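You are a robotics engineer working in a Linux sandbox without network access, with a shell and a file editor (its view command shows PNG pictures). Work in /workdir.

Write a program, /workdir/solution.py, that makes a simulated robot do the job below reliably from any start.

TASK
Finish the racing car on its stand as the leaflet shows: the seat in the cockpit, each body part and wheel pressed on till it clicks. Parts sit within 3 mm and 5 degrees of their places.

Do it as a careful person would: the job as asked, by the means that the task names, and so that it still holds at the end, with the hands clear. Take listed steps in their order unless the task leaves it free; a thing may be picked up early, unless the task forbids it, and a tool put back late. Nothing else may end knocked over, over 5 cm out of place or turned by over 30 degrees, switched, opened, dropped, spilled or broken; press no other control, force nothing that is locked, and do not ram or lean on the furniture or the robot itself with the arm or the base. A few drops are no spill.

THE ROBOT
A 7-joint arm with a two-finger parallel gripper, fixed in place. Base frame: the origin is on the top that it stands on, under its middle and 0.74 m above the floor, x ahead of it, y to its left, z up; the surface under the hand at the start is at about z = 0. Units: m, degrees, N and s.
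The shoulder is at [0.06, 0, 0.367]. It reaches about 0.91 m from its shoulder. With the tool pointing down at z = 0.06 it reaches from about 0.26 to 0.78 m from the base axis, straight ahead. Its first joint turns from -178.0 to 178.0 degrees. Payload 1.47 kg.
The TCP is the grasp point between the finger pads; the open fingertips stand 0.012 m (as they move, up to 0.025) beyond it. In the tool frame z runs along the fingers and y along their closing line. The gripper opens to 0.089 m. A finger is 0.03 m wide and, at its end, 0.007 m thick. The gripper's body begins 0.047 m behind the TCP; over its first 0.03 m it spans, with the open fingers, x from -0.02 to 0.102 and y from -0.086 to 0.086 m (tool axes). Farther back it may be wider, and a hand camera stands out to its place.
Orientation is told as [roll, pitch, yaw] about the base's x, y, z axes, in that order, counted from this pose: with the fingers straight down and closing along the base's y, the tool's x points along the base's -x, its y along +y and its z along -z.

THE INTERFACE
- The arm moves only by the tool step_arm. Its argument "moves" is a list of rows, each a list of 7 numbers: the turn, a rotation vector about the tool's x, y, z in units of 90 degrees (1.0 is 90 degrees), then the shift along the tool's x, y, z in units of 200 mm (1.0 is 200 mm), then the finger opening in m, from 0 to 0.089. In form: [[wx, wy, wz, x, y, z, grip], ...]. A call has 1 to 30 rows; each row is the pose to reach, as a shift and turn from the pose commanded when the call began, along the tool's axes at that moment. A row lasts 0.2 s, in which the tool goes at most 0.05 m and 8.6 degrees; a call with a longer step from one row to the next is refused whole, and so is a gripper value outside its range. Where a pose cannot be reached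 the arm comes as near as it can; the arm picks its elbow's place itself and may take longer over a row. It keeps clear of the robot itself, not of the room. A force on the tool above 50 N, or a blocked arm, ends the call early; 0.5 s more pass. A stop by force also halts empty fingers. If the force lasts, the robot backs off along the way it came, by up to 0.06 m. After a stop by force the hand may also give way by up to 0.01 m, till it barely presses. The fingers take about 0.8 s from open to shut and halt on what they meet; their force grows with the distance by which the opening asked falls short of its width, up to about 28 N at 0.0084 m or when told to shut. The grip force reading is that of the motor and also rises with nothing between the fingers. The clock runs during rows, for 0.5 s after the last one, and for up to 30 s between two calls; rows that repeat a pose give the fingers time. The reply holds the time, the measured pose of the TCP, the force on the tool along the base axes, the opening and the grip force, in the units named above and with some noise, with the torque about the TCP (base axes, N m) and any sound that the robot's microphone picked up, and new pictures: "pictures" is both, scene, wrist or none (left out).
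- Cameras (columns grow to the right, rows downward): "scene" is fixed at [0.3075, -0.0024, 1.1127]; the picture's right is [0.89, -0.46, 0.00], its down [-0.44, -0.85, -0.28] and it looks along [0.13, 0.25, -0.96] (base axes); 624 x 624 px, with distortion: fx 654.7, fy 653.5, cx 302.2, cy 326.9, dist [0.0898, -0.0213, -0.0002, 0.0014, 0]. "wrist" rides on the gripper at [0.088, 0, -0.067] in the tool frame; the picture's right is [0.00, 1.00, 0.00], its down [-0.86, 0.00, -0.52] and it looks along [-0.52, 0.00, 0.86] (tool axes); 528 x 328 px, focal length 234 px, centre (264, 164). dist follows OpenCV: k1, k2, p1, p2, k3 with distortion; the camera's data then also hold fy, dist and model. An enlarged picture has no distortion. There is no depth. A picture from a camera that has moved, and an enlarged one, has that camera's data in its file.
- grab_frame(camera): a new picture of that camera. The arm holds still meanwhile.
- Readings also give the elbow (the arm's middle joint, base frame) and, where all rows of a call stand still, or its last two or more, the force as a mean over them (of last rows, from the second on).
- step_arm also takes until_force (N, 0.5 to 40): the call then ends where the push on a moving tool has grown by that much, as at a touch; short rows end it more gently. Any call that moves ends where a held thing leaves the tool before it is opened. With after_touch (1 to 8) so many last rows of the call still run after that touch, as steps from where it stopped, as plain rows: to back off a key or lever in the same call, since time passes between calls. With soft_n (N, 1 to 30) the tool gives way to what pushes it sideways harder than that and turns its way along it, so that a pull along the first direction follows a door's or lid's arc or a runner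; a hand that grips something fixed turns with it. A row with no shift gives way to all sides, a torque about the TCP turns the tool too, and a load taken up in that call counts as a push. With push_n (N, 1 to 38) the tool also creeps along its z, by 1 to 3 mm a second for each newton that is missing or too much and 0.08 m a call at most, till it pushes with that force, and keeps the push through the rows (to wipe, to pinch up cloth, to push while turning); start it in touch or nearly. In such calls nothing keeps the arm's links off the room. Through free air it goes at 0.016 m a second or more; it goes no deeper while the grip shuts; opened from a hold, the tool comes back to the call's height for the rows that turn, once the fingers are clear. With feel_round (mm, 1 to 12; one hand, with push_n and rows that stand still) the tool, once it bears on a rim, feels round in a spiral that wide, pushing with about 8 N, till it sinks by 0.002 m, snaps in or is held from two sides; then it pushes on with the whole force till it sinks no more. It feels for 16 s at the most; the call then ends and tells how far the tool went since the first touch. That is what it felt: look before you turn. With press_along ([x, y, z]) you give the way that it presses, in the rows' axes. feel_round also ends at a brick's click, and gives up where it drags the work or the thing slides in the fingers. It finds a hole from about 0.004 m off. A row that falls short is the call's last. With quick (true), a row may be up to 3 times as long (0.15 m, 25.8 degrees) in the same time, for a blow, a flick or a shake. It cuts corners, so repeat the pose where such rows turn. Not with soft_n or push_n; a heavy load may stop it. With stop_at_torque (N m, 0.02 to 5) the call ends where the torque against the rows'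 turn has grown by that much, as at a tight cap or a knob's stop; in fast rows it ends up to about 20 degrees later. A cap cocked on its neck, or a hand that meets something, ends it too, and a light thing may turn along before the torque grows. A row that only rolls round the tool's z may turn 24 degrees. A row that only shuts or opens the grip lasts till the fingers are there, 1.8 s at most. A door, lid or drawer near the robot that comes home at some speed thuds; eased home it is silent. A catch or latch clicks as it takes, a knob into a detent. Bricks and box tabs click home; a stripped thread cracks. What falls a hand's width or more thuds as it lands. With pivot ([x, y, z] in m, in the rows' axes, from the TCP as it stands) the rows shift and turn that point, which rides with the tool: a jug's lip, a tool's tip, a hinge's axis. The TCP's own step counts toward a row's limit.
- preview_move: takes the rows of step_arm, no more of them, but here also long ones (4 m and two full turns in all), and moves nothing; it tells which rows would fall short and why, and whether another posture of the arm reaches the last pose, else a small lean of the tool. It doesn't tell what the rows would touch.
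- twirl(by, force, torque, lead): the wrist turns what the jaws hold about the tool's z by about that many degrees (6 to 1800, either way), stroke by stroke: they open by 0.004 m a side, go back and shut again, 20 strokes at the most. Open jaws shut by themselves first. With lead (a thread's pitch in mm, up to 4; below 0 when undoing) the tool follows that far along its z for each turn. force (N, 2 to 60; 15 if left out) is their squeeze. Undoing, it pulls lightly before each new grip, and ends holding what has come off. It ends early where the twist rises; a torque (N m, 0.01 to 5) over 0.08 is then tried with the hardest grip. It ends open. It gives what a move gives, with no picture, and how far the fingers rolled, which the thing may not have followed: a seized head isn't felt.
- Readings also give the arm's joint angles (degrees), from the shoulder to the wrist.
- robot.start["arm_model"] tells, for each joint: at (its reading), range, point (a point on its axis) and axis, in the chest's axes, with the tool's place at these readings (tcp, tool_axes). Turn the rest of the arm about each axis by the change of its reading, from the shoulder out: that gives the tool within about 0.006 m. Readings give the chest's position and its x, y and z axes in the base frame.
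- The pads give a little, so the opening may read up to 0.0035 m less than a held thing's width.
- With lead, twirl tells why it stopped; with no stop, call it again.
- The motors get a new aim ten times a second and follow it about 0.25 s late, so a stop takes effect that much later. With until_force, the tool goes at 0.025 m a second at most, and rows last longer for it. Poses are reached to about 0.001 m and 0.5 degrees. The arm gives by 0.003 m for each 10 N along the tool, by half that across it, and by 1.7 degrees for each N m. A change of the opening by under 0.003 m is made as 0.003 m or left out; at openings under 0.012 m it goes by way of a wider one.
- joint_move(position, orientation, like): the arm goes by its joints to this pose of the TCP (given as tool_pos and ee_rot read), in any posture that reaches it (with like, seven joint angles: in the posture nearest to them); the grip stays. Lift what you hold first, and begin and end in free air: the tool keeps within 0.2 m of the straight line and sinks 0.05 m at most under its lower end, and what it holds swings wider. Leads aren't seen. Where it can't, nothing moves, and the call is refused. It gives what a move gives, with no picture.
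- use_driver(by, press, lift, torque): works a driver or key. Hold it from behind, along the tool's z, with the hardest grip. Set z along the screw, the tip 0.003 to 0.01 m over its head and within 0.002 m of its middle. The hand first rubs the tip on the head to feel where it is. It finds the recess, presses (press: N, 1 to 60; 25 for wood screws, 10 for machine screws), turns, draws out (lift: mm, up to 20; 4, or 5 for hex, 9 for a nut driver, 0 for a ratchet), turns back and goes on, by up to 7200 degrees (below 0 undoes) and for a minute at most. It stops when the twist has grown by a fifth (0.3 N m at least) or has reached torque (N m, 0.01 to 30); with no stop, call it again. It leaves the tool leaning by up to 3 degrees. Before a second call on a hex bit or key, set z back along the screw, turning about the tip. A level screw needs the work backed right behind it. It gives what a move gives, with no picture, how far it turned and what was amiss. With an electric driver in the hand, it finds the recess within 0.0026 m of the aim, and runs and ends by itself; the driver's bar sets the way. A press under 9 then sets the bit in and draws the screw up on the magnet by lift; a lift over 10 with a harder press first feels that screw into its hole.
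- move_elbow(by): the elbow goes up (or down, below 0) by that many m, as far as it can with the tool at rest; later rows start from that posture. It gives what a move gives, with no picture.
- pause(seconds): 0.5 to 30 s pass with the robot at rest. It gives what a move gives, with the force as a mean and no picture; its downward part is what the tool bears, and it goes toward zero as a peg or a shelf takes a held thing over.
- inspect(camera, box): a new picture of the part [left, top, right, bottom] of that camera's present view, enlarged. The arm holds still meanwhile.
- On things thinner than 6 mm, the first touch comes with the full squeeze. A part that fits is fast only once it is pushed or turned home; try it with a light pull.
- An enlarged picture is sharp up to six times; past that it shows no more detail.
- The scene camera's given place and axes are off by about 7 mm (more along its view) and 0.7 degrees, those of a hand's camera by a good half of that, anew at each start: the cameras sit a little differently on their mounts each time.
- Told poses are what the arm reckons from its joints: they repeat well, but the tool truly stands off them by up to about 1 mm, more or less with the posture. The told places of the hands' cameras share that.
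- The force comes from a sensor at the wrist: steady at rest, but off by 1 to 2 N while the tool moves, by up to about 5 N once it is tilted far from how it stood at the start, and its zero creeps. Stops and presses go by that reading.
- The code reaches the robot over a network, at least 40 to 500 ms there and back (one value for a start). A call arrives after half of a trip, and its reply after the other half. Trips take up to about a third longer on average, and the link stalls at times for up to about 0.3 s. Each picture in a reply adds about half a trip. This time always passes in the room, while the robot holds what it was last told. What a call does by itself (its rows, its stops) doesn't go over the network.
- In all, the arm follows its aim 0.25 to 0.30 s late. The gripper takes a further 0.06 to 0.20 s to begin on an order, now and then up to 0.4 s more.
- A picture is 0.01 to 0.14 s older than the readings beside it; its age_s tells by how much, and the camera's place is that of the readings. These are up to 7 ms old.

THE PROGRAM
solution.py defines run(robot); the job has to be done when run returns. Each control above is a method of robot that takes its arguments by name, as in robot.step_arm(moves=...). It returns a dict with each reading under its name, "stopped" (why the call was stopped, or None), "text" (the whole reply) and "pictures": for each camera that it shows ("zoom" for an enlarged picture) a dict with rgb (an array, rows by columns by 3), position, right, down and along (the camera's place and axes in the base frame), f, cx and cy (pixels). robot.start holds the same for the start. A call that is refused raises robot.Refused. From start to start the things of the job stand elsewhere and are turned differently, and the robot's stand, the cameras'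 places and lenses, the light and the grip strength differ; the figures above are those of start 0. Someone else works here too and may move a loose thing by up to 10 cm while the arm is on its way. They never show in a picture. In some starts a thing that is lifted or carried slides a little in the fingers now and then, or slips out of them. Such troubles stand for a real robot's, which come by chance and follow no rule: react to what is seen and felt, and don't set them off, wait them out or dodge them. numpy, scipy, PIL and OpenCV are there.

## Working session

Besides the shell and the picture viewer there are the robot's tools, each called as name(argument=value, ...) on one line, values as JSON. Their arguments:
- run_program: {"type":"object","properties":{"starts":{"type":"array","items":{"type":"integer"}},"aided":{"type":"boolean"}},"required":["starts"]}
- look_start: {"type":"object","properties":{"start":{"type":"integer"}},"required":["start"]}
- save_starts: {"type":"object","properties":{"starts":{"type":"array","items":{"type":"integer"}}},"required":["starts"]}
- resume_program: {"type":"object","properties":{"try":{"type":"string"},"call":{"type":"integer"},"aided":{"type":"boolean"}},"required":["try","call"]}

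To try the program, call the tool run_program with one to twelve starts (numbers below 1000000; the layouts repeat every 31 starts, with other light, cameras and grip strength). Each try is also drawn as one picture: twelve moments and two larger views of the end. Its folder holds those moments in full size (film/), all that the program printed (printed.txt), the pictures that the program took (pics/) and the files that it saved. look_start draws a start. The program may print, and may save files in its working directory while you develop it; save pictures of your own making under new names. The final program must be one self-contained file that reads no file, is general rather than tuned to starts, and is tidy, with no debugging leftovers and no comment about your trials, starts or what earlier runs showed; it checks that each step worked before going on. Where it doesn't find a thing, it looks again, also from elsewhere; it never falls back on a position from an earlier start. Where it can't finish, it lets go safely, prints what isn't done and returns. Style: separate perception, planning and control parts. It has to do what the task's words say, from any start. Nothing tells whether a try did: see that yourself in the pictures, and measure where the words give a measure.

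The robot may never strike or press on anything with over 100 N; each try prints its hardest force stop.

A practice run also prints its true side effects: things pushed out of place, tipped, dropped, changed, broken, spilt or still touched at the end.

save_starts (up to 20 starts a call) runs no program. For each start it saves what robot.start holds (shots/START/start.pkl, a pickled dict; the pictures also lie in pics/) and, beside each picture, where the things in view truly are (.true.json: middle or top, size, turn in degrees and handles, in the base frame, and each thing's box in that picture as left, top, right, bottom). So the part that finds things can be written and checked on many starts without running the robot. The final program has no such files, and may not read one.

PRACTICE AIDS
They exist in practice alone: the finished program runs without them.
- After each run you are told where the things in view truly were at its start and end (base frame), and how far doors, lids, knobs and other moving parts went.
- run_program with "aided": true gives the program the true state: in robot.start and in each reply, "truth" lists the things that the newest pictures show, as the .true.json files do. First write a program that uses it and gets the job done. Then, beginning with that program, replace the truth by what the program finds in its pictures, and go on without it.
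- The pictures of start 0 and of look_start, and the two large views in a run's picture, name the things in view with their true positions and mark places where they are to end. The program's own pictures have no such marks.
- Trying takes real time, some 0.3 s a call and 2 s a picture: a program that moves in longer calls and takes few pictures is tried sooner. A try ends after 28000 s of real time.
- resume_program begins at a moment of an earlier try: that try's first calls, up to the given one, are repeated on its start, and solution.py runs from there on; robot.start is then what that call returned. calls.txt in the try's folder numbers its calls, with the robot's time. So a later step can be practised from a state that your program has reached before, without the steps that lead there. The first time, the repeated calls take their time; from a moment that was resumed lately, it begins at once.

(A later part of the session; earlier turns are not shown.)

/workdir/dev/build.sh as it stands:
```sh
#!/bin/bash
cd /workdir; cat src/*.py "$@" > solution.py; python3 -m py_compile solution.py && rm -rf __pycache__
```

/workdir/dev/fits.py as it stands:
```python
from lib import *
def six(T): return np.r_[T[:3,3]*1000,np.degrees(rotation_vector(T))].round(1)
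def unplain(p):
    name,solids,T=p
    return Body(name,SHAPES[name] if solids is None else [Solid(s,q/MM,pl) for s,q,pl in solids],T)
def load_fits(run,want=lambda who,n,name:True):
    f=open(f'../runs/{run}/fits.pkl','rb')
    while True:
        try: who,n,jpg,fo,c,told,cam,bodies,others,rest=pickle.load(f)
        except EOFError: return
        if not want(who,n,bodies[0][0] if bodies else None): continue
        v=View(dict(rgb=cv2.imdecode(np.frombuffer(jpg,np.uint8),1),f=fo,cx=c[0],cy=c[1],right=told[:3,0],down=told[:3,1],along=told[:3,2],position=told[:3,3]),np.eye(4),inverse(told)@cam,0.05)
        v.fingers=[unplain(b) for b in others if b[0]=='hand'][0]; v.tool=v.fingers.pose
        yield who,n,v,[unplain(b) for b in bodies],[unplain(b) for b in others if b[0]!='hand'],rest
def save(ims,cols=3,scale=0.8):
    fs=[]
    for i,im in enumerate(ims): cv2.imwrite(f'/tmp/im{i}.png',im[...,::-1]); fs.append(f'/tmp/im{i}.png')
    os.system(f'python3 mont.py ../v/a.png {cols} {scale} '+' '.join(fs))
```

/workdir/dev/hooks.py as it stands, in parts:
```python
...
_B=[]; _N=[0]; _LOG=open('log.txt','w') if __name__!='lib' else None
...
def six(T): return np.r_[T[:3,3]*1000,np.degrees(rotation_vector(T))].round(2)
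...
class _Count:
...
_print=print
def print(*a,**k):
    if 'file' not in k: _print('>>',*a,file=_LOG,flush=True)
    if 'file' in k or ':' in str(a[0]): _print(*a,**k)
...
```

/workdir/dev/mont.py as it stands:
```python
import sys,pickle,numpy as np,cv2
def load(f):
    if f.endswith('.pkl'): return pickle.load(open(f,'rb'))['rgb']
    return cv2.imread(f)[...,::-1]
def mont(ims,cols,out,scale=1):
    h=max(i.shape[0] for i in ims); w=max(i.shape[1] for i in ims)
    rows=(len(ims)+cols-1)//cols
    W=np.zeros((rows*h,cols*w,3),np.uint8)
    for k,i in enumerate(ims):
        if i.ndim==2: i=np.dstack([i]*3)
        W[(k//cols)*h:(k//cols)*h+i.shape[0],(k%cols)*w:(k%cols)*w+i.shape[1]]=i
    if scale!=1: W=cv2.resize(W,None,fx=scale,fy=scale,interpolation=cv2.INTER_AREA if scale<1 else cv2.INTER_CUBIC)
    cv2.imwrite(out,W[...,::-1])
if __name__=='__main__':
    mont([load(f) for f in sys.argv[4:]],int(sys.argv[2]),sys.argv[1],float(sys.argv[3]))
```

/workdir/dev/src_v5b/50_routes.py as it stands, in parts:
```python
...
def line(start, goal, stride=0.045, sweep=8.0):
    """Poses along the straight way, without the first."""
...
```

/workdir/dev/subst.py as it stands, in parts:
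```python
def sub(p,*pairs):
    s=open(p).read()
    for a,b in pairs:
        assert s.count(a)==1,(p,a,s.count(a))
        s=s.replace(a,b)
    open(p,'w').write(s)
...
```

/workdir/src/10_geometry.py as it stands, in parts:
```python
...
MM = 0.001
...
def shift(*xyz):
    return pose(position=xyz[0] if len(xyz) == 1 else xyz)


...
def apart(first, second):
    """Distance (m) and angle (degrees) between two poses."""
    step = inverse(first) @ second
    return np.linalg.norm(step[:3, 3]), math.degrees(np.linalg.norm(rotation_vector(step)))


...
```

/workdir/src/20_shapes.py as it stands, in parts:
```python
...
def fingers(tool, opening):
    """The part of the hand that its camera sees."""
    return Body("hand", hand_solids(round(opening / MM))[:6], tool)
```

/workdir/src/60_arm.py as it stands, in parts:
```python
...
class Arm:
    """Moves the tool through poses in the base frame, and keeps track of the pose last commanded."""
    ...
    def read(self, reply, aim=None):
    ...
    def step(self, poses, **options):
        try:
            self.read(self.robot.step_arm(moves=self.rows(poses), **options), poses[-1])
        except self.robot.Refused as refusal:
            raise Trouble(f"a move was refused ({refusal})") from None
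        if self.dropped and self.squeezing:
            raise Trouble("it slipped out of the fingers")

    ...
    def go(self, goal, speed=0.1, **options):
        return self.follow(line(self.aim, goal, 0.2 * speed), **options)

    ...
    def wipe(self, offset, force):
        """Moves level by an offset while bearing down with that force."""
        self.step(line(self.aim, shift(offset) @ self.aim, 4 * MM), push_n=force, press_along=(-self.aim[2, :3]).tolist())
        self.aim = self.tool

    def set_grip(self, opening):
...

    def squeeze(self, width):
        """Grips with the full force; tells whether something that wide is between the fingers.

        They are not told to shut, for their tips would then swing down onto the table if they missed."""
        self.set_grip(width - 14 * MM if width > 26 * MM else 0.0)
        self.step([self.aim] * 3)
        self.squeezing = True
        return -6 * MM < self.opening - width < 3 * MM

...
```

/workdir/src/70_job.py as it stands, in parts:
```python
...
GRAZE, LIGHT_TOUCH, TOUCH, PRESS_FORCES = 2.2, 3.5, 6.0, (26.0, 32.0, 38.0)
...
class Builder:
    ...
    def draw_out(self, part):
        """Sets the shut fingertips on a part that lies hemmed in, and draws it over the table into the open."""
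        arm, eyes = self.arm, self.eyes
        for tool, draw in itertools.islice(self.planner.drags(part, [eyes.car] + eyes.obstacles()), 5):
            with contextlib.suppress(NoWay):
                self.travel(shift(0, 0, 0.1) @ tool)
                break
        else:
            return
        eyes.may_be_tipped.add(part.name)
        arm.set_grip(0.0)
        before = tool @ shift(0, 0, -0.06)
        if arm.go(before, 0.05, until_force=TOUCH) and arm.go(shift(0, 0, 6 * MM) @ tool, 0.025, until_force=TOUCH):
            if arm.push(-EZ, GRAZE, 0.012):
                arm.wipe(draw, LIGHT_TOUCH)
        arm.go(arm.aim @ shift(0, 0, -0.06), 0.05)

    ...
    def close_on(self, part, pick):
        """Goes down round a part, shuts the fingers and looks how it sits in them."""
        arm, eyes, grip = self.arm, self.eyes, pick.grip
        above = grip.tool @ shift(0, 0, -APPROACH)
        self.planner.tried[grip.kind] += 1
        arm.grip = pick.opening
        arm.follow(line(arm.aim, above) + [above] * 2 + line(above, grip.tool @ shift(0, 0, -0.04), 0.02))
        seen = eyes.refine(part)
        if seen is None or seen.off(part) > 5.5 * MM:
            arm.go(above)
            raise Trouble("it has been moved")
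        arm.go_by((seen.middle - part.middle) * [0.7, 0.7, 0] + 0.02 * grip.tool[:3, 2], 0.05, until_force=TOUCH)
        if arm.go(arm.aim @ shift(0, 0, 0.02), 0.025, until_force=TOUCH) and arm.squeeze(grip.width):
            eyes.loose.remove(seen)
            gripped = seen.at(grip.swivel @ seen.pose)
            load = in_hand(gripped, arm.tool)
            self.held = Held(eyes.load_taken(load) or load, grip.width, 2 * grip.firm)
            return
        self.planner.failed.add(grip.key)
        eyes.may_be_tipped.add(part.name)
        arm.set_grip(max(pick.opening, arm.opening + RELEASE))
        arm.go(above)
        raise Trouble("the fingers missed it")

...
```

```bash
cd /workdir; dev/seg.sh 051_start5 spoiler 1 90 | cut -c1-260; cat dev/seg.sh; ls runs/051_start5 | head -20
```

```text
 DROP spoiler [76.49 99.8 75.08 -1.13 -0.35 5.8 ]
 ! travel INJECTED
>> tail spoiler: INJECTED
 travel -> [ 39.01 0.44 0.42 180. -0. -27. ] j [22, -28, 15, 137, 12, 44, -9.0] call 631
 forgot front wheel 114
 rec#115 [0.491, 0.338, 0.015] ('spoiler', [0.5067, 0.3199, 0.0071], 32.7, 0.27, 0.59)
 rec#116 [0.202, 0.274, 0.015] ('front wheel', [0.2048, 0.2742, 0.0207], 179.8, 1, 0.97)
 pick spoiler ((2, 1, 0, -9, 0, 0), 0.0705, False)
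 travel -> [ 37.2 0.53 0.11 84.51 1.13 -11.76] j [26, 26, 10, 127, -9, 16, -89.0] call 638
 fit#117 refine spoiler sup 0.76 moved [-1.12 0.22 0.84 -4.73 -0.8 0.25]
 pick spoiler ((2, 1, 0, -9, 0, 0), 0.0705, False)
 fit#118 refine spoiler sup 0.89 moved [ 0.02 0.16 0.24 -0.56 -0.59 0.02]
>> tail spoiler: the fingers missed it
 pick spoiler ((1, 1, 0, -18, -9, 0), 0.0705, False)
 travel -> [ 37.56 0.51 0.11 84.48 1.75 -18.15] j [27, 24, 9, 134, -10, 4, -89.0] call 652
 fit#119 refine spoiler sup 0.74 moved [-0.02 -0.32 -0.19 0.15 0.82 0.13]
 pick spoiler ((1, 1, 0, -18, -9, 0), 0.0705, False)
 fit#120 refine spoiler sup 0.87 moved [ 0.29 -0.04 -0.43 -0.1 -0.64 0.17]
>> tail spoiler: the fingers missed it
 pick spoiler ((1, 1, 0, -18, -14, 0), 0.0705, False)
 travel -> [ 36.93 0.51 0.11 83.55 2.04 -18.02] j [24, 24, 11, 134, -12, 5, -89.0] call 666
 fit#121 refine spoiler sup 0.83 moved [-0.02 -0.88 0.52 -0.01 0.56 0.25]
 pick spoiler ((2, 1, 0, -9, 0, 0), 0.0705, False)
 travel -> [37.2 0.53 0.11 83.56 0.98 -8.67] j [25, 28, 11, 123, -10, 22, -90.0] call 671
 fit#122 refine spoiler sup 0.77 moved [-0.14 -0.21 0.15 0.32 -0.32 0.14]
 pick spoiler ((2, 1, 0, -9, 0, 0), 0.0705, False)
 fit#123 refine spoiler sup 0.88 moved [-0.09 0.4 0.02 -0.42 -0.36 -0.03]
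>> tail spoiler: the fingers missed it
 pick spoiler ((1, 1, 0, -9, -9, 0), 0.0705, False)
 travel -> [37.62 0.53 0.11 83.88 0.98 -9.1 ] j [26, 28, 11, 123, -11, 21, -89.0] call 685
 fit#124 refine spoiler sup 0.78 moved [-0.09 -0.58 0.07 0.45 0.29 0.27]
 pick spoiler ((1, 1, 0, -9, -9, 0), 0.0705, False)
 fit#125 refine spoiler sup 0.90 moved [ 0.08 0.11 -0.18 -0.52 -0.32 -0.09]
>> tail spoiler: the fingers missed it
 pick spoiler ((1, 1, 0, -9, -9, 0), 0.0705, False)
 travel -> [37.58 0.53 0.11 83.66 1.01 -9.07] j [25, 28, 12, 123, -11, 21, -89.0] call 699
 fit#126 refine spoiler sup 0.79 moved [-0.19 -0.02 0.03 0.39 0.32 -0.06]
 pick spoiler ((1, 1, 0, -18, 0, 0), 0.0705, False)
 travel -> [ 38.39 0.51 0.11 84.53 1.73 -18.08] j [27, 24, 9, 135, -13, 4, -86.0] call 704
 fit#127 refine spoiler sup 0.80 moved [ 0.17 0.16 -0.21 -0.27 0.39 -0.14]
 pick spoiler ((1, 1, 0, -18, 0, 0), 0.0705, False)
 fit#128 refine spoiler sup 0.78 moved [ 0.42 -0.2 -0.11 -0.03 -0.57 0.14]
>> tail spoiler: the fingers missed it
 pick spoiler ((1, 1, 12, -18, 9, 0), 0.0705, False)
 travel -> [ 36.86 0.51 0.12 81.1 14.28 -16.2 ] j [11, 26, 24, 131, 27, 12, -130.0] call 719
 fit#129 refine spoiler sup 0.78 moved [ 0.05 -0.73 0.4 0.76 1.15 0.84]
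 pick spoiler ((2, -1, 24, 9, 9, 0), 0.0705, False)
 travel -> [ 40.71 0.53 0.11 267.88 -23.46 -9.92] j [63, 30, -17, 121, -37, 28, 128.0] call 726
 fit#130 refine spoiler sup 0.55 moved [ 0.95 -0.95 -1.11 3.88 2.12 0.05]
 rec#131 [0.492, 0.333, 0.015] ('spoiler', [0.5073, 0.3175, 0.0068], 41.2, 0.28, 0.55)
 pick spoiler ((2, -1, 24, 9, 9, 0), 0.0705, False)
 fit#132 refine spoiler sup 0.67 moved [ 0. -0.53 0.4 -0.1 1.12 0.25]
>> tail spoiler: the fingers missed it
 pick spoiler ((2, 1, 0, -9, 9, 0), 0.0705, False)
 travel -> [37.84 0.53 0.11 82.88 1.13 -9.07] j [20, 28, 16, 123, -16, 22, -86.0] call 742
 fit#133 refine spoiler sup 0.73 moved [-2.12 0.77 0.62 -3.77 -4.08 0.43]
 pick spoiler ((2, 1, 0, -9, 9, 0), 0.0705, False)
 fit#134 refine spoiler sup 0.89 moved [-0.05 0.08 -0.04 -0.74 -0.39 -0.09]
>> tail spoiler: the fingers missed it
 pick spoiler ((1, 1, 0, -18, 0, 0), 0.0705, False)
 travel -> [ 38.21 0.51 0.11 82.87 2.24 -17.95] j [20, 24, 14, 134, -20, 5, -83.0] call 757
 fit#135 refine spoiler sup 0.76 moved [ 0.22 -0.56 -0.12 0.2 0.58 -0.03]
 pick spoiler ((2, 1, 0, -9, 9, 0), 0.0705, False)
 travel -> [37.97 0.53 0.11 82.67 1.13 -8.75] j [20, 28, 17, 123, -17, 22, -86.0] call 762
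 fit#136 refine spoiler sup 0.79 moved [-0.01 0.22 0.24 0.04 -0.39 0.12]
 pick spoiler ((1, 1, 0, -18, -9, 0), 0.0705, False)
 travel -> [ 37.16 0.51 0.11 81.73 2.61 -17.95] j [19, 24, 14, 134, -18, 4, -86.0] call 768
 fit#137 refine spoiler sup 0.72 moved [ 0.28 -0.23 -0.35 0.13 0.54 -0.07]
 pick spoiler ((1, 1, 12, -18, 14, 0), 0.0705, False)
 fit#138 refine spoiler sup 0.80 moved [ 0.04 0.17 0.01 0.15 -0.26 0.11]
>> tail spoiler: the fingers missed it
 pick spoiler ((6, 1, -12, 0, -9, 0), 0.0546, False)
 travel -> [ 34.52 0.51 0.12 350.23 13.36 -9.71] j [34, 24, -2, 126, 37, 25, 136.0] call 783
 fit#139 refine spoiler sup 0.64 moved [-0.73 -0.97 0.31 -0.11 -0.1 0.29]
 rec#140 [0.491, 0.332, 0.015] ('spoiler', [0.5055, 0.3162, 0.0097], 45.1, 0.2, 0.66)
 pick spoiler ((1, 1, 0, -9, 0, 0), 0.063, False)
 travel -> [38.32 0.53 0.11 82.56 1.18 -9.06] j [20, 28, 17, 124, -17, 21, -86.0] call 790
 fit#141 refine spoiler sup 0.82 moved [ 0.27 0.32 0.1 -0.09 -0.27 0.07]
 pick spoiler ((1, 1, 0, -18, -9, 0), 0.0705, False)
 travel -> [ 37.07 0.51 0.11 81.25 2.78 -18.05] j [19, 24, 14, 134, -19, 4, -86.0] call 796
 fit#142 refine spoiler sup 0.75 moved [ 0.41 0.32 -0.24 -0.03 0.63 -0.12]
 pick spoiler ((1, 1, 0, -18, -9, 0), 0.0705, False)
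 fit#143 refine spoiler sup 0.86 moved [-0.22 0.13 -0.12 -0.14 -0.59 0.13]
>> tail spoiler: the fingers missed it
 pick spoiler ((6, 1, 0, 0, 9, 0), 0.0546, False)
 travel -> [ 34.72 0.51 0.11 348.86 10.72 2.11] j [50, 31, -19, 115, 31, 43, 143.0] call 812
 fit#144 refine spoiler sup 0.65 moved [ 0.14 -0.78 0.46 0.34 0.26 -0.07]
 rec#145 [0.491, 0.331, 0.015] ('spoiler', [0.5061, 0.3162, 0.0098], 44.9, 0.2, 0.65)
 pick spoiler ((1, 1, 0, -18, -14, 0), 0.0705, False)
 travel -> [ 36.48 0.51 0.11 80.71 2.93 -17.93] j [18, 24, 15, 134, -17, 4, -88.0] call 819
#!/bin/bash
# seg.sh run 'part' n [lines]: the log after the n-th drop of a part
f=/workdir/runs/$1/log.txt; l=$(grep -n "DROP $2" $f | sed -n "$3p" | cut -d: -f1)
tail -n +$l $f | grep -v -E "genexpr|^  (elbow|refine|push)|facing|searched; missing \[\]" | sed -e 's/np.float64//; s/\[0.0, 0.0, 0.0\], //; s/  */ /g; s/\.0,/,/g' | uniq | head -${4:-40} | cut -c1-170
calls.txt
film
film.png
fits.pkl
log.txt
o001.jpg
o002.jpg
o003.jpg
o004.jpg
o005.jpg
o006.jpg
o007.jpg
o008.jpg
o009.jpg
o010.jpg
o011.jpg
o012.jpg
o013.jpg
o014.jpg
o015.jpg
```

```bash
cd /workdir/dev; timeout 60 python3 mont.py ../v/a.png 3 0.9 ../runs/051_start5/o115.jpg ../runs/051_start5/o117.jpg ../runs/051_start5/o118.jpg ../runs/051_start5/o130.jpg ../runs/051_start5/o132.jpg ../runs/051_start5/o140.jpg; sed -n '/DROP spoiler/,$p' ../runs/051_start5/log.txt | head -40 | cut -c1-300
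```

```text
  DROP spoiler [76.49 99.8  75.08 -1.13 -0.35  5.8 ]
  ! travel INJECTED
>> tail spoiler: INJECTED
  travel -> [ 39.01   0.44   0.42 180.    -0.   -27.  ] j [22.0, -28.0, 15.0, 137.0, 12.0, 44.0, -9.0] call 631
  forgot front wheel 114
   rec#115 [0.491, 0.338, 0.015] ('spoiler', [0.5067, 0.3199, 0.0071], 32.7, 0.27, 0.59)
   facing eye -0.43 gold 0.00 flipped False
   rec#116 [0.202, 0.274, 0.015] ('front wheel', [0.2048, 0.2742, 0.0207], 179.8, 1.0, 0.97)
  searched; missing []
  pick spoiler ((2, 1, 0, -9, 0, 0), 0.0705, [0.0, 0.0, 0.0], False)
  pick spoiler ((2, 1, 0, -9, 0, 0), 0.0705, [0.0, 0.0, 0.0], False)
  travel -> [ 37.2    0.53   0.11  84.51   1.13 -11.76] j [26.0, 26.0, 10.0, 127.0, -9.0, 16.0, -89.0] call 638
   fit#117 refine spoiler sup 0.76 moved [-1.12  0.22  0.84 -4.73 -0.8   0.25]
  refine spoiler [505.71 319.68   9.37 -74.45 -29.53  35.85]
  pick spoiler ((2, 1, 0, -9, 0, 0), 0.0705, [0.0, 0.0, 0.0], False)
   fit#118 refine spoiler sup 0.89 moved [ 0.02  0.16  0.24 -0.56 -0.59  0.02]
  refine spoiler [505.79 319.8    9.91 -75.19 -29.89  35.69]
>> tail spoiler: the fingers missed it
  pick spoiler ((1, 1, 0, -18, -9, 0), 0.0705, [0.0, 0.0, 0.0], False)
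  pick spoiler ((1, 1, 0, -18, -9, 0), 0.0705, [0.0, 0.0, 0.0], False)
  travel -> [ 37.56   0.51   0.11  84.48   1.75 -18.15] j [27.0, 24.0, 9.0, 134.0, -10.0, 4.0, -89.0] call 652
   fit#119 refine spoiler sup 0.74 moved [-0.02 -0.32 -0.19  0.15  0.82  0.13]
  refine spoiler [505.74 319.53   9.48 -74.71 -29.35  36.26]
  pick spoiler ((1, 1, 0, -18, -9, 0), 0.0705, [0.0, 0.0, 0.0], False)
   fit#120 refine spoiler sup 0.87 moved [ 0.29 -0.04 -0.43 -0.1  -0.64  0.17]
  refine spoiler [506.13 319.52   9.23 -75.02 -29.97  36.04]
>> tail spoiler: the fingers missed it
  pick spoiler ((1, 1, 0, -18, -14, 0), 0.0705, [0.0, 0.0, 0.0], False)
  pick spoiler ((1, 1, 0, -18, -14, 0), 0.0705, [0.0, 0.0, 0.0], False)
  travel -> [ 36.93   0.51   0.11  83.55   2.04 -18.02] j [24.0, 24.0, 11.0, 134.0, -12.0, 5.0, -89.0] call 666
   fit#121 refine spoiler sup 0.83 moved [-0.02 -0.88  0.52 -0.01  0.56  0.25]
  refine spoiler [506.13 318.7    9.62 -74.77 -29.68  36.6 ]
  pick spoiler ((2, 1, 0, -9, 0, 0), 0.0705, [0.0, 0.0, 0.0], False)
  travel -> [37.2   0.53  0.11 83.56  0.98 -8.67] j [25.0, 28.0, 11.0, 123.0, -10.0, 22.0, -90.0] call 671
   fit#122 refine spoiler sup 0.77 moved [-0.14 -0.21  0.15  0.32 -0.32  0.14]
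  refine spoiler [506.05 318.56   9.77 -74.57 -30.12  36.41]
  pick spoiler ((2, 1, 0, -9, 0, 0), 0.0705, [0.0, 0.0, 0.0], False)
   fit#123 refine spoiler sup 0.88 moved [-0.09  0.4   0.02 -0.42 -0.36 -0.03]
  refine spoiler [505.99 318.91   9.98 -75.1  -30.29  36.3 ]
>> tail spoiler: the fingers missed it
```

View /workdir/v/a.png

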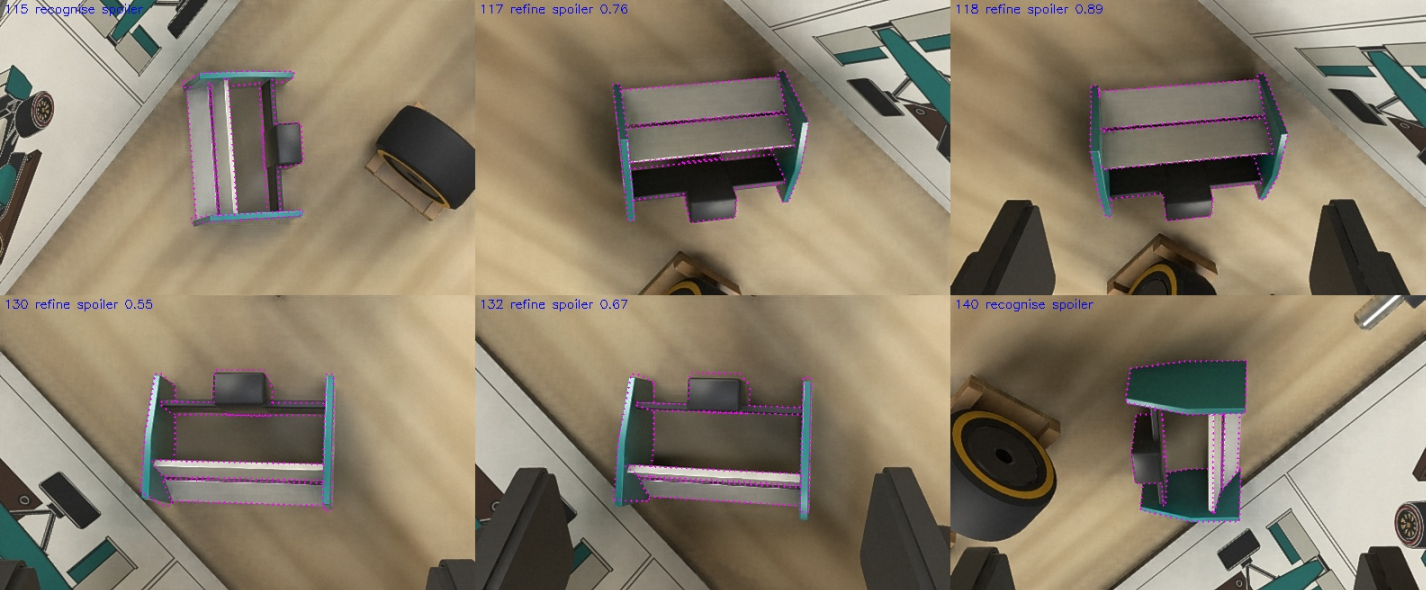

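```bash
cd /workdir; sed -n '636,668p' runs/051_start5/calls.txt | cut -c1-220; cat dev/e6.py
```

```text
636 989.4 s step_arm
637 989.6 s preview_move
638 993.4 s step_arm
639 993.6 s inspect
640 994.1 s grab_frame
641 995.8 s preview_move
642 997.8 s step_arm
643 998.1 s inspect
644 999.9 s step_arm
645 1001.7 s step_arm
646 1003.2 s step_arm
647 1004.6 s step_arm
648 1006.0 s step_arm
649 1008.0 s step_arm
650 1012.1 s step_arm
651 1012.3 s preview_move
652 1014.3 s step_arm
653 1014.6 s inspect
654 1015.0 s grab_frame
655 1016.9 s preview_move
656 1018.9 s step_arm
657 1019.1 s inspect
658 1020.9 s step_arm
659 1022.5 s step_arm
660 1024.0 s step_arm
661 1025.4 s step_arm
662 1027.2 s step_arm
663 1029.0 s step_arm
664 1032.5 s step_arm
665 1032.8 s preview_move
666 1034.5 s step_arm
667 1034.8 s inspect
668 1035.2 s grab_frame

# fault injection: a flipped wrist once, and one drop of each part at a random point of its carry
import zlib
def run(robot):
    _B.append(_Count(robot)); B=Builder(_B[0]); arm,eyes=B.arm,B.eyes
    rng=np.random.default_rng(zlib.crc32(robot.start['pictures']['wrist']['rgb'].tobytes())+SEED)
    B.get_bearings(); B.search(); eyes.note_cradles()
    if FLIP:
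        g=from_polar(arm.polar()[0],0.4,0.35,150); B.travel(g); j=B.planner.joints.solve(g); arm.swing(g,np.r_[j[:4],j[4]-170,-j[5],j[6]+170]); _print('flipped',arm.joints)
    fol=arm.follow; state={'armed':False}
    def follow(poses,**k):
        import sys
        if state['armed'] and B.held and sys._getframe(1).f_code.co_name=='travel' and len(poses)>2:
            state['armed']=False; n=int(rng.integers(max(1,int(len(poses)*LATE)),len(poses)+1))
            fol(poses[:n-1]); g=arm.grip; arm.squeezing=False; arm.grip=g+0.03; arm.step(poses[n-1:n+1])
            log('  DROP',B.held.load.name,six(inverse(eyes.car.pose)@arm.tool@B.held.load.pose)); arm.grip=g; arm.step([arm.aim]*2)
            raise Trouble('INJECTED')
        return fol(poses,**k)
    arm.follow=follow
    for where in STEPS:
        state['armed']=rng.random()<RATE
        if not B.finish(where):
            _print('FAILED',where.title); B.stand_clear()
            B.travel(B.lookout_pose(bearing(eyes.car.middle))); v=eyes.view_of(eyes.car); _overlay(v,[],[],'failed')
            break
    B.stand_clear()
SEED,FLIP,RATE,LATE=1,False,1.0,0.3
```

```bash
cd /workdir; cat > solution.py <<'E'
import cv2
def run(robot):
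    print(robot.start['text'])
    r=robot.grab_frame(camera='wrist'); cv2.imwrite('a.png',r['pictures']['wrist']['rgb'][...,::-1])
    r=robot.pause(seconds=1.0); print(r['text'])
E
```

```text
(no output)
```

resume_program(try="051_start5", call=647)

```text
start 5: the program ran to its end; ended at 1007 s after 2 calls; force stops 0; side effects: rc spoiler is still touched; picture: runs/052_start5/film.png
truly, at the start (base frame, m): racing seat middle [0.466, 0.04, 0.018], turned -172.0 degrees; front aerofoil middle [0.312, 0.087, 0.008], turned 86.0 degrees; nose cone middle [0.537, -0.073, 0.009], turned -135.0 degrees; left side pod middle [0.284, 0.274, 0.012], turned -154.0 degrees; right side pod middle [0.584, 0.155, 0.012], turned 165.0 degrees; engine cowl middle [0.486, 0.17, 0.018], turned 164.0 degrees; tail spoiler middle [0.666, 0.124, 0.021], turned 25.0 degrees; yellow-ringed slick tyre middle [0.206, 0.275, 0.024], turned 0.0 degrees; red-ringed slick tyre middle [0.13, 0.275, 0.024], turned 0.0 degrees; yellow-ringed slick tyre middle [0.534, 0.275, 0.024], turned 0.0 degrees; red-ringed slick tyre middle [0.61, 0.275, 0.024], turned 0.0 degrees
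truly, at the end (base frame, m): racing seat middle [0.37, 0.2, 0.056], turned 0.0 degrees; front aerofoil middle [0.37, 0.083, 0.041], turned 0.0 degrees; nose cone middle [0.37, 0.125, 0.059], turned 0.0 degrees; left side pod middle [0.342, 0.233, 0.046], turned 0.0 degrees; right side pod middle [0.399, 0.233, 0.046], turned 0.0 degrees; engine cowl middle [0.37, 0.272, 0.068], turned 0.0 degrees; tail spoiler middle [0.492, 0.334, 0.013], turned 43.0 degrees; yellow-ringed slick tyre middle [0.206, 0.275, 0.024], turned 0.0 degrees; yellow-ringed slick tyre middle [0.534, 0.275, 0.024], turned 0.0 degrees; red-ringed slick tyre middle [0.61, 0.275, 0.024], turned 0.0 degrees; car leaflet middle [0.432, 0.47, 0.133], turned -1.0 degrees
t: 1004.6
tool_pos: [0.492, 0.3315, 0.0298]
ee_rot: [9.1, -0.1, -46.9]
force: [0.2, -0.5, 0.5]
mean force: [0.31, -0.47, 0.64]
moment: [0.06, 0.05, 0.01]
gripper_width: 0.0597
finger_force: 26.7
joint angles: [29.7, 41.7, 6.3, 116.9, -13.0, 12.9, -86.5]
elbow: [0.2599, 0.1211, 0.5511]
joints allow a turn about the tool's z of: [320.0, -120.0]
chest position: [0.0, 0.0, 0.367]
chest axes: [[1.0, 0.0, 0.0], [0.0, 1.0, 0.0], [0.0, 0.0, 1.0]]
t: 1006.8
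tool_pos: [0.492, 0.3315, 0.0298]
ee_rot: [9.1, -0.1, -46.9]
force: [0.5, -0.4, 0.5]
mean force: [0.34, -0.47, 0.66]
moment: [0.04, 0.08, 0.01]
gripper_width: 0.0597
finger_force: 26.8
joint angles: [29.7, 41.7, 6.3, 116.9, -13.0, 12.9, -86.5]
elbow: [0.2599, 0.1211, 0.5511]
chest position: [0.0, 0.0, 0.367]
chest axes: [[1.0, 0.0, 0.0], [0.0, 1.0, 0.0], [0.0, 0.0, 1.0]]
```

```bash
cd /workdir; dev/seg.sh 051_start23 spoiler 1 60 | cut -c1-200; cat dev/t_why5.py; cat dev/t_drag.py
```

```text
 DROP spoiler [ -0.07 126.2 79.73 -0.06 0.02 -0.08]
 ! travel INJECTED
>> tail spoiler: INJECTED
 travel -> [-43.7 0.44 0.42 180. -0. -27. ] j [-32, -28, -11, 138, -8, 43, 6.0] call 776
 forgot front wheel 138
 rec#139 [0.341, -0.326, 0.015] ('spoiler', [0.355, -0.3039, 0.0278], -100.3, 0.11, 0.68)
 rec#140 [0.274, -0.102, 0.015] ('front wheel', [0.2752, -0.1052, 0.0207], 89.4, 1, 0.9)
 pick spoiler None
 travel -> [-47.66 0.44 0.19 52.69 0. 0. ] j [-15, 8, -33, 135, 7, 39, -132.0] call 784
 call 788 step_arm {'until_force': 2.2} stopped in row 23: FORCE | force: [-0.2, 0.8, 0.7] / gripper_width: 0.0
 call 789 step_arm {'push_n': 3.5, 'press_along': [-0.0017453283658983088, -0.001745325707611866, 0.9999969538288952]} | force: [0, 0.8, 0.0] / gripper_width: 0.0
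 wipe [-27.5 -47.6 0. ] 3.5 [ 325.6 -369.9 68.4 138.28 115.21 0.22]
>> tail spoiler: no grip is to be had
 travel -> [-38.15 0.47 0.29 119.85 0. 0. ] j [-9, 3, -30, 119, 2, 58, -62.0] call 793
 rec#141 [0.344, -0.329, 0.015] ('spoiler', [0.3534, -0.3032, 0.0292], -94, 0.11, 0.84)
 pick spoiler None
 travel -> [-47.55 0.44 0.19 46.46 0. 0. ] j [-18, 7, -30, 135, 5, 39, -137.0] call 799
 call 803 step_arm {'until_force': 2.2} stopped in row 25: FORCE | force: [-0.4, 0.5, 0.6] / gripper_width: 0.0
 call 804 step_arm {'push_n': 3.5, 'press_along': [0.0017453283658983088, -0.0034906460986589443, 0.9999923845803572]} | force: [0.1, 1.2, 0.3] / gripper_width: 0.0
 wipe [-25. -43.3 0. ] 3.5 [ 328.6 -365.1 70.4 131.43 122.56 0.21]
>> tail spoiler: no grip is to be had
 travel -> [-57.66 0.47 0.29 240.08 0. 0. ] j [-2, 5, -57, 119, 5, 59, 56.0] call 809
 forgot front wheel 142
 rec#143 [0.338, -0.328, 0.015] ('spoiler', [0.3504, -0.3027, 0.0292], -89.4, 0.11, 0.81)
 rec#144 [0.275, -0.096, 0.015] ('front wheel', [0.2752, -0.1037, 0.0212], 90.1, 1, 0.88)
 pick spoiler ((6, -1, 0, 0, 14, 0), 0.0506, False)
 travel -> [-46.33 0.43 0.15 308.51 -4.04 -5.07] j [-12, 10, -32, 142, 2, 24, 129.0] call 817
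 fit#145 refine spoiler sup 0.63 moved [-0.1 0.12 -0.38 -0.17 -0.04 0.1 ]
 rec#146 [0.353, -0.323, 0.032] ('spoiler', [0.3502, -0.3026, 0.0287], -89.4, 0.12, 0.63)
 pick spoiler None
 travel -> [-47.66 0.43 0.19 41.76 0. 0. ] j [-36, 6, -12, 135, 2, 39, -140.0] call 822
 call 826 step_arm {'until_force': 2.2} stopped in row 28: FORCE | force: [0.4, 1.2, 0.5] / gripper_width: 0.0
 call 827 step_arm {'push_n': 3.5, 'press_along': [-0.00523596383141958, -0, 0.9999862922474267]} | force: [0.2, 1.3, -0.2] / gripper_width: 0.0
 wipe [-25. -43.3 0. ] 3.5 [ 327.4 -363.4 66.6 -126.46 -127.79 -0.33]
>> tail spoiler: no grip is to be had
 travel -> [-47.73 0.44 0.42 180. 0. -27. ] j [-50, -28, 2, 138, 1, 42, -1.0] call 830
 forgot front wheel 147
 rec#148 [0.34, -0.326, 0.015] ('spoiler', [0.3499, -0.3025, 0.0254], -87.8, 0.12, 0.7)
 rec#149 [0.274, -0.102, 0.015] ('front wheel', [0.2753, -0.1056, 0.0206], 89.8, 1, 0.91)
 pick spoiler None
 travel -> [-47.64 0.43 0.18 40.18 0. 0. ] j [-31, 7, -17, 136, 3, 38, -142.0] call 837
 call 841 step_arm {'until_force': 2.2} stopped in row 21: FORCE | force: [-0.6, 1.3, 0.3] / gripper_width: 0.0
 call 842 step_arm {'push_n': 3.5, 'press_along': [0.0069812602979615525, 0.0017452858334771773, 0.999974107655799]} | force: [0.3, 1.5, 0.0] / gripper_width: 0.0
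 wipe [-25. -43.3 0. ] 3.5 [ 326.9 -363.5 66.3 124.73 129.38 -0.44]
>> tail spoiler: no grip is to be had
 travel -> [-37.78 0.47 0.29 119.87 0. 0. ] j [-24, 3, -14, 119, 1, 58, -61.0] call 845
 rec#150 [0.344, -0.326, 0.015] ('spoiler', [0.3502, -0.3021, 0.0288], -85.7, 0.12, 0.95)
 pick spoiler ((6, -1, 0, 0, 14, 0), 0.0471, False)
 travel -> [-46.14 0.43 0.15 304.59 -3.88 -5.62] j [-20, 9, -25, 143, -0, 24, 127.0] call 853
 fit#151 refine spoiler sup 0.64 moved [-0.85 -0.3 -1.52 0.13 0.09 -0.13]
 rec#152 [0.355, -0.321, 0.032] ('spoiler', [0.3494, -0.3024, 0.0273], -85.7, 0.12, 0.64)
 pick spoiler None
 travel -> [-47.6 0.43 0.19 38.09 0. 0. ] j [-41, 6, -7, 136, 1, 38, -143.0] call 858
 call 862 step_arm {'until_force': 2.2} stopped in row 18: FORCE | force: [-0.3, 1.5, 0.6] / gripper_width: 0.0
 call 863 step_arm {'push_n': 3.5, 'press_along': [0.00523596383141958, -0.003490603566237813, 0.9999801999887294]} | force: [0.1, 1.7, 0.4] / gripper_width: 0.0
 wipe [-25. -43.3 0. ] 3.5 [ 328.2 -362.9 67.8 122.34 131.65 0.02]
>> tail spoiler: no grip is to be had
== tail spoiler False call 864 t 1362.3
 travel -> [-53.54 0.42 0.28 32.26 0. 0. ] j [-46, -6, -7, 132, -1, 54, -147.0] call 866
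 travel -> [-60.57 0.44 0.42 180. -0. -27. ] j [-69, -27, 8, 137, 6, 44, -4.0] call 868
# t_why5.py RUN N START: why grips on the part of picture N are rejected
from fits import *
run,N,s=sys.argv[1],int(sys.argv[2]),int(sys.argv[3])
P=Planner(pickle.load(open(f'../shots/{s}/start.pkl','rb')))
for who,n,v,bodies,known,rest in load_fits(run,lambda who,n,name:n in(N,N-1,N+1) and who in('refine','recognise')):
    part=bodies[-1]; car=known[0]; obs=[b for b in known[1:] if b.name!='hand']; things=[car]+obs
    where=[w for w in STEPS if w.part==part.name][0]
    print(who,n,six(inverse(car.pose)@part.pose),lies_flat(part),[(o.name,round(part.gap([o],0.1)*1000,1)) for o in things if part.gap([o],0.1)<0.05])
    C=Counter(); ex={}
    for grip in grips_on(part,[0]+list(SKEWS)):
        num=grip.kind[1]
        if P.entry_for(part,grip,things) is None:
            op=grip.span+6.5*MM; poses=[grip.tool@shift(0,0,-k) for k in(0,0.02,0.04,0.06,APPROACH)]
            g={o.name:room(poses,op,None,[o],0.004) for o in things}; w=min(g,key=g.get)
            why='entry '+(w if g[w]<=CLEAR else 'table' if not over_table(grip.tool,op) else 'self'); 
            if g[w]<=CLEAR and over_table(grip.tool,op): ex[num]=max(ex.get(num,(-9,)),(round(g[w]*1000,1),w,grip.key[4:]))
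        elif P.strain(grip.tool,grip.tool@shift(0,0,-APPROACH))==math.inf: why='reach'
        else:
            gr=part.at(grip.swivel@part.pose)
            why='onward' if P.onward_cost(gr,grip,where,car,obs)==math.inf else 'swivel' if gr.gap(things,0)<part.gap(things,0) else 'wayout' if P.way_out(gr,grip,things) is None else 'OK'
        C[num,why]+=1
    print(sorted(C.items())); print(ex)
from fits import *
for run,s,name in (('049_start13',13,'nose'),('049_start14',14,'nose'),('046_start20',20,'spoiler')):
    P=Planner(pickle.load(open(f'../shots/{s}/start.pkl','rb')))
    who,n,v,bodies,known,rest=list(load_fits(run,lambda who,n,nm:nm==name and who=='recognise'))[-1]
    t0=time.time(); part=bodies[-1]; C=inverse(known[0].pose)
    print(run,six(C@part.pose),[(C[:3,:3]@d*1000).round().tolist() for d in draws_into_open(part,known)[:6]],round(time.time()-t0,1))
    for tool,draw in itertools.islice(P.drags(part,known),3): print('  ',six(C@tool@shift(0,0,fingertip(0))),(C[:3,:3]@draw*1000).round(),round(time.time()-t0,1))
```

```bash
cd /workdir/dev; R=../runs/051_start23; timeout 60 python3 mont.py ../v/a.png 3 0.9 $R/o139.jpg $R/o141.jpg $R/o143.jpg $R/o145.jpg $R/o150.jpg $R/o152.jpg; timeout 300 python3 t_why5.py 051_start23 140 23; timeout 200 python3 t_why5.py 051_start23 151 23
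```

```text
recognise 139 [ 33.2 138.8  27.8 -20.8  82.5 -32.7] False [('car', np.float64(21.4)), ('leaflet', np.float64(-2.1))]
[((3, 'entry front wheel'), 2), ((3, 'entry leaflet'), 130), ((4, 'entry front wheel'), 6), ((4, 'entry leaflet'), 1884), ((5, 'entry car'), 47), ((5, 'entry leaflet'), 105), ((6, 'entry car'), 212), ((6, 'entry leaflet'), 1676), ((6, 'entry self'), 2)]
{4: (-9,), 6: (np.float64(1.2), 'leaflet', (6, -1, -12, -27, 14, 0)), 5: (np.float64(-4.5), 'leaflet', (5, -1, 0, -9, 0, 0)), 3: (np.float64(-1.2), 'leaflet', (3, 1, 36, -27, 9, 0))}
recognise 140 [-165.4   59.    20.6    0.3    0.   179.4] True [('leaflet', np.float64(37.4))]
[((0, 'OK'), 112), ((0, 'entry car'), 64), ((0, 'entry leaflet'), 73), ((0, 'entry rear wheel'), 2), ((0, 'entry stand'), 62), ((0, 'entry table'), 11), ((0, 'reach'), 154), ((1, 'OK'), 105), ((1, 'entry car'), 29), ((1, 'entry leaflet'), 70), ((1, 'entry table'), 4), ((1, 'reach'), 40), ((5, 'OK'), 19), ((5, 'entry car'), 32), ((5, 'entry stand'), 57), ((5, 'entry table'), 7), ((5, 'reach'), 133), ((6, 'OK'), 233), ((6, 'entry car'), 174), ((6, 'entry leaflet'), 251), ((6, 'entry rear wheel'), 37), ((6, 'entry stand'), 175), ((6, 'entry table'), 5), ((6, 'reach'), 403)]
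{0: (np.float64(1.1), 'car', (0, 1, -24, 0, 9, 0)), 6: (np.float64(1.2), 'car', (6, 1, -24, 0, -14, 20)), 1: (np.float64(0.9), 'leaflet', (1, 1, -12, 9, -3, 0)), 5: (np.float64(0.5), 'car', (5, -1, -24, -9, -3, 0))}
recognise 141 [ 32.4 137.3  29.2 -25.7  80.5 -27.9] False [('car', np.float64(20.2)), ('leaflet', np.float64(-2.0))]
[((3, 'entry leaflet'), 184), ((4, 'entry leaflet'), 1890), ((5, 'entry car'), 73), ((5, 'entry leaflet'), 152), ((5, 'entry self'), 1), ((6, 'entry car'), 206), ((6, 'entry leaflet'), 1683), ((6, 'swivel'), 1)]
{4: (-9,), 6: (np.float64(0.8), 'leaflet', (6, -1, -12, -18, 14, 0)), 5: (np.float64(-2.2), 'car', (5, -1, 0, -18, 9, 0)), 3: (np.float64(-7.9), 'leaflet', (3, 1, 48, -27, 14, -20))}
recognise 150 [ 31.4 134.   28.8 -32.2  77.4 -21.8] False [('car', np.float64(18.1)), ('leaflet', np.float64(-2.2))]
[((3, 'entry car'), 2), ((3, 'entry leaflet'), 162), ((4, 'entry leaflet'), 1890), ((5, 'entry car'), 73), ((5, 'entry leaflet'), 153), ((6, 'OK'), 1), ((6, 'entry car'), 210), ((6, 'entry leaflet'), 1679)]
{4: (-9,), 6: (np.float64(0.8), 'leaflet', (6, -1, -12, 0, 14, 0)), 5: (np.float64(-1.4), 'car', (5, -1, 0, -18, 9, 0)), 3: (-9,)}
refine 151 [ 31.7 133.2  27.3 -32.3  77.5 -21.9] False [('car', np.float64(18.2)), ('leaflet', np.float64(-2.2))]
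[((3, 'entry car'), 2), ((3, 'entry leaflet'), 114), ((4, 'entry leaflet'), 1890), ((5, 'entry car'), 42), ((5, 'entry leaflet'), 102), ((6, 'entry car'), 225), ((6, 'entry leaflet'), 1665)]
{4: (-9,), 6: (np.float64(1.1), 'car', (6, -1, 0, 0, 14, 0)), 5: (np.float64(-5.4), 'car', (5, -1, 0, -9, 9, -20)), 3: (np.float64(-8.3), 'leaflet', (3, 1, 48, -27, 14, -20))}
recognise 152 [ 31.7 133.2  27.3 -32.2  77.5 -21.9] False [('car', np.float64(18.2)), ('leaflet', np.float64(-2.2))]
[((3, 'entry car'), 2), ((3, 'entry leaflet'), 114), ((4, 'entry leaflet'), 1890), ((5, 'entry car'), 42), ((5, 'entry leaflet'), 102), ((6, 'entry car'), 225), ((6, 'entry leaflet'), 1665)]
{4: (-9,), 6: (np.float64(1.1), 'car', (6, -1, 0, 0, 14, 0)), 5: (np.float64(-5.4), 'car', (5, -1, 0, -9, 9, -20)), 3: (np.float64(-8.3), 'leaflet', (3, 1, 48, -27, 14, -20))}
```

View /workdir/v/a.png

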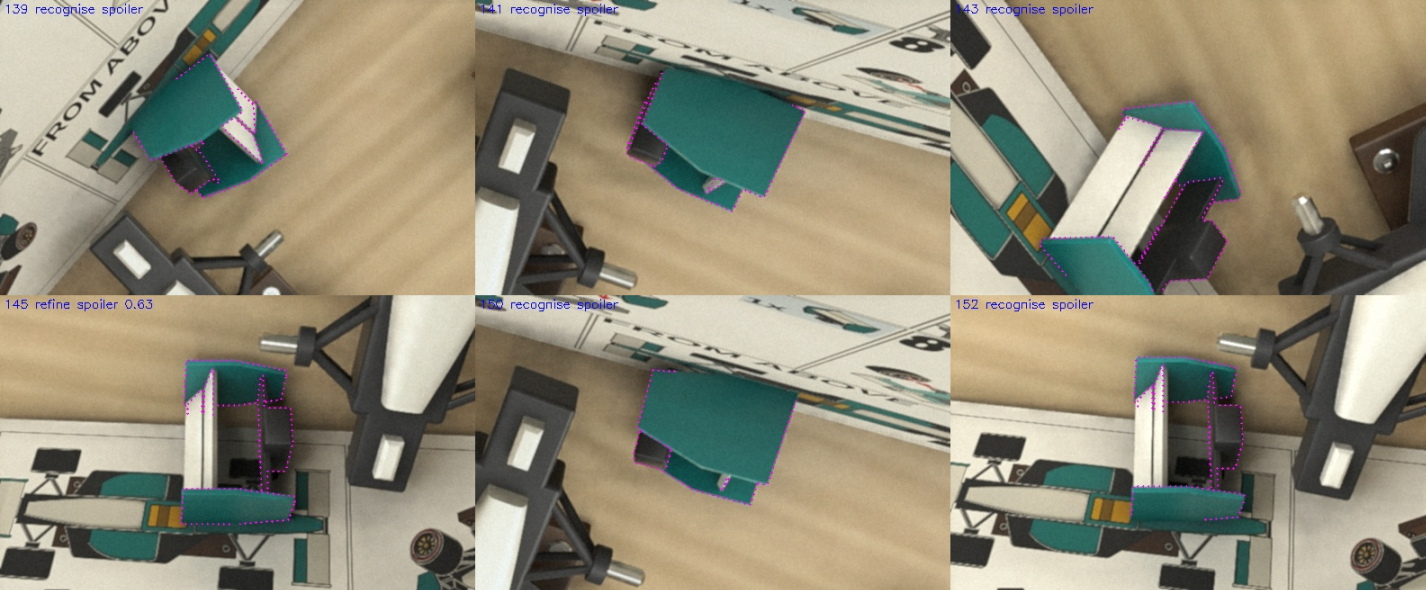

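```bash
cd /workdir; cat > dev/e10.py <<'E'
def run(robot):
    _B.append(_Count(robot)); arm=Arm(_B[0]); arm.grip=0.0
    def pic(n):
        r=robot.grab_frame(camera='wrist'); cv2.imwrite(f'p{n}.png',r['pictures']['wrist']['rgb'][...,::-1])
    _print(six(arm.tool),robot.start['force']); pic(0)
    for k in range(5):
        arm.wipe(np.array([-0.0275,-0.0476,0])/5,FORCE); _print(six(arm.tool),_B[0].txt.split('\n')[3:5]); pic(k+1)
FORCE=7.0
E
dev/build.sh dev/hooks.py dev/e10.py
```

```text
(no output)
```

resume_program(try="051_start23", call=788)

```text
start 23: the program ran to its end; ended at 1173 s after 11 calls; force stops 0; side effects: rc spoiler is still touched; picture: runs/053_start23/film.png
truly, at the start (base frame, m): racing seat middle [0.036, -0.246, 0.018], turned -15.0 degrees; front aerofoil middle [-0.026, -0.309, 0.008], turned -1.0 degrees; nose cone middle [0.233, -0.159, 0.009], turned 76.0 degrees; left side pod middle [0.11, -0.174, 0.012], turned 116.0 degrees; right side pod middle [0.155, -0.367, 0.012], turned 115.0 degrees; engine cowl middle [0.258, -0.361, 0.018], turned -72.0 degrees; tail spoiler middle [0.029, -0.398, 0.021], turned 2.0 degrees; yellow-ringed slick tyre middle [0.275, -0.106, 0.024], turned -90.0 degrees; red-ringed slick tyre middle [0.275, -0.03, 0.024], turned -90.0 degrees; yellow-ringed slick tyre middle [0.275, -0.434, 0.024], turned -90.0 degrees; red-ringed slick tyre middle [0.275, -0.51, 0.024], turned -90.0 degrees; car leaflet middle [0.443, -0.217, 0.133], turned -84.0 degrees
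truly, at the end (base frame, m): racing seat middle [0.2, -0.27, 0.056], turned -90.0 degrees; front aerofoil middle [0.084, -0.27, 0.041], turned -91.0 degrees; nose cone middle [0.126, -0.27, 0.059], turned -90.0 degrees; left side pod middle [0.234, -0.241, 0.046], turned -90.0 degrees; right side pod middle [0.234, -0.298, 0.046], turned -90.0 degrees; engine cowl middle [0.273, -0.27, 0.068], turned -90.0 degrees; tail spoiler middle [0.341, -0.344, 0.037], turned 119.0 degrees; yellow-ringed slick tyre middle [0.275, -0.106, 0.024], turned -90.0 degrees; red-ringed slick tyre middle [0.275, -0.03, 0.024], turned -90.0 degrees; yellow-ringed slick tyre middle [0.275, -0.434, 0.024], turned -90.0 degrees; red-ringed slick tyre middle [0.275, -0.51, 0.024], turned -90.0 degrees; car leaflet middle [0.443, -0.217, 0.133], turned -84.0 degrees
[ 352.5  -322.1    85.2   138.28  115.21    0.22] [-0.2, 0.8, 0.7]
[ 347.2  -331.1    80.2   138.28  115.21    0.22] ['force: [0.2, 1.0, 0.3]', 'moment: [-0.16, 0.03, -0.01]']
[ 344.2  -342.8    78.7   137.89  114.88    0.48] ['force: [1.0, 1.4, 7.3]', 'moment: [-0.2, -0.06, 0.0]']
[ 338.   -352.5    79.3   137.99  114.76    0.48] ['force: [0.2, 0.8, 7.1]', 'moment: [-0.16, -0.06, -0.01]']
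[ 330.7  -362.4    77.9   138.21  114.74    0.28] ['force: [-0.4, 0.0, 4.8]', 'moment: [-0.14, -0.02, -0.01]']
[ 324.9  -370.8    74.3   138.27  115.      0.2 ] ['force: [-0.4, 0.1, 2.9]', 'moment: [-0.17, 0.01, -0.01]']
```

```bash
cd /workdir; python3 - <<'E'
exec(open('dev/subst.py').read())
sub('src/60_arm.py',('''        """Moves level by an offset while bearing down with that force."""
        self.step(line(self.aim, shift(offset) @ self.aim, 4 * MM), push_n=force, press_along=(-self.aim[2, :3]).tolist())
        self.aim = self.tool
''','''        """Bears down with that force, and keeps it up while moving level by an offset."""
        for way in (np.zeros(3), offset):
            self.step([shift(way * k / 25) @ self.aim for k in range(1, 26)], push_n=force,
                      press_along=(-self.aim[2, :3]).tolist())
            self.aim = self.tool
'''),
('''    def squeeze(self, width):
        """Grips with the full force; tells whether something that wide is between the fingers.
''','''    def squeeze(self, width, extra=3 * MM):
        """Grips with the full force; tells whether something that wide, or up to the extra wider, is in the fingers.
'''),('return -6 * MM < self.opening - width < 3 * MM','return -6 * MM < self.opening - width < extra'))
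sub('src/70_job.py',('arm.wipe(draw, LIGHT_TOUCH)','arm.wipe(draw, TOUCH)'),
('''        if arm.go(arm.aim @ shift(0, 0, 0.02), 0.025, until_force=TOUCH) and arm.squeeze(grip.width):
''','''        extra = 3 * MM + 0.4 * MM * apart(np.eye(4), grip.swivel)[1] * (not grip.firm)
        if arm.go(arm.aim @ shift(0, 0, 0.02), 0.025, until_force=TOUCH) and arm.squeeze(grip.width, min(extra, 8 * MM)):
'''))
E
cat > dev/e10.py <<'E'
def run(robot):
    _B.append(_Count(robot)); arm=Arm(_B[0]); arm.grip=0.0
    def pic(n):
        r=robot.grab_frame(camera='wrist'); cv2.imwrite(f'p{n}.png',r['pictures']['wrist']['rgb'][...,::-1])
    _print(six(arm.tool),robot.start['force']); pic(0)
    arm.wipe(np.array([-0.0275,-0.0476,0]),6.0); _print(six(arm.tool),_B[0].txt.split('\n')[3:5]); pic(1)
    arm.go(arm.aim @ shift(0, 0, -0.06), 0.05); pic(2)
E
dev/build.sh dev/hooks.py dev/e10.py
```

```text
(no output)
```

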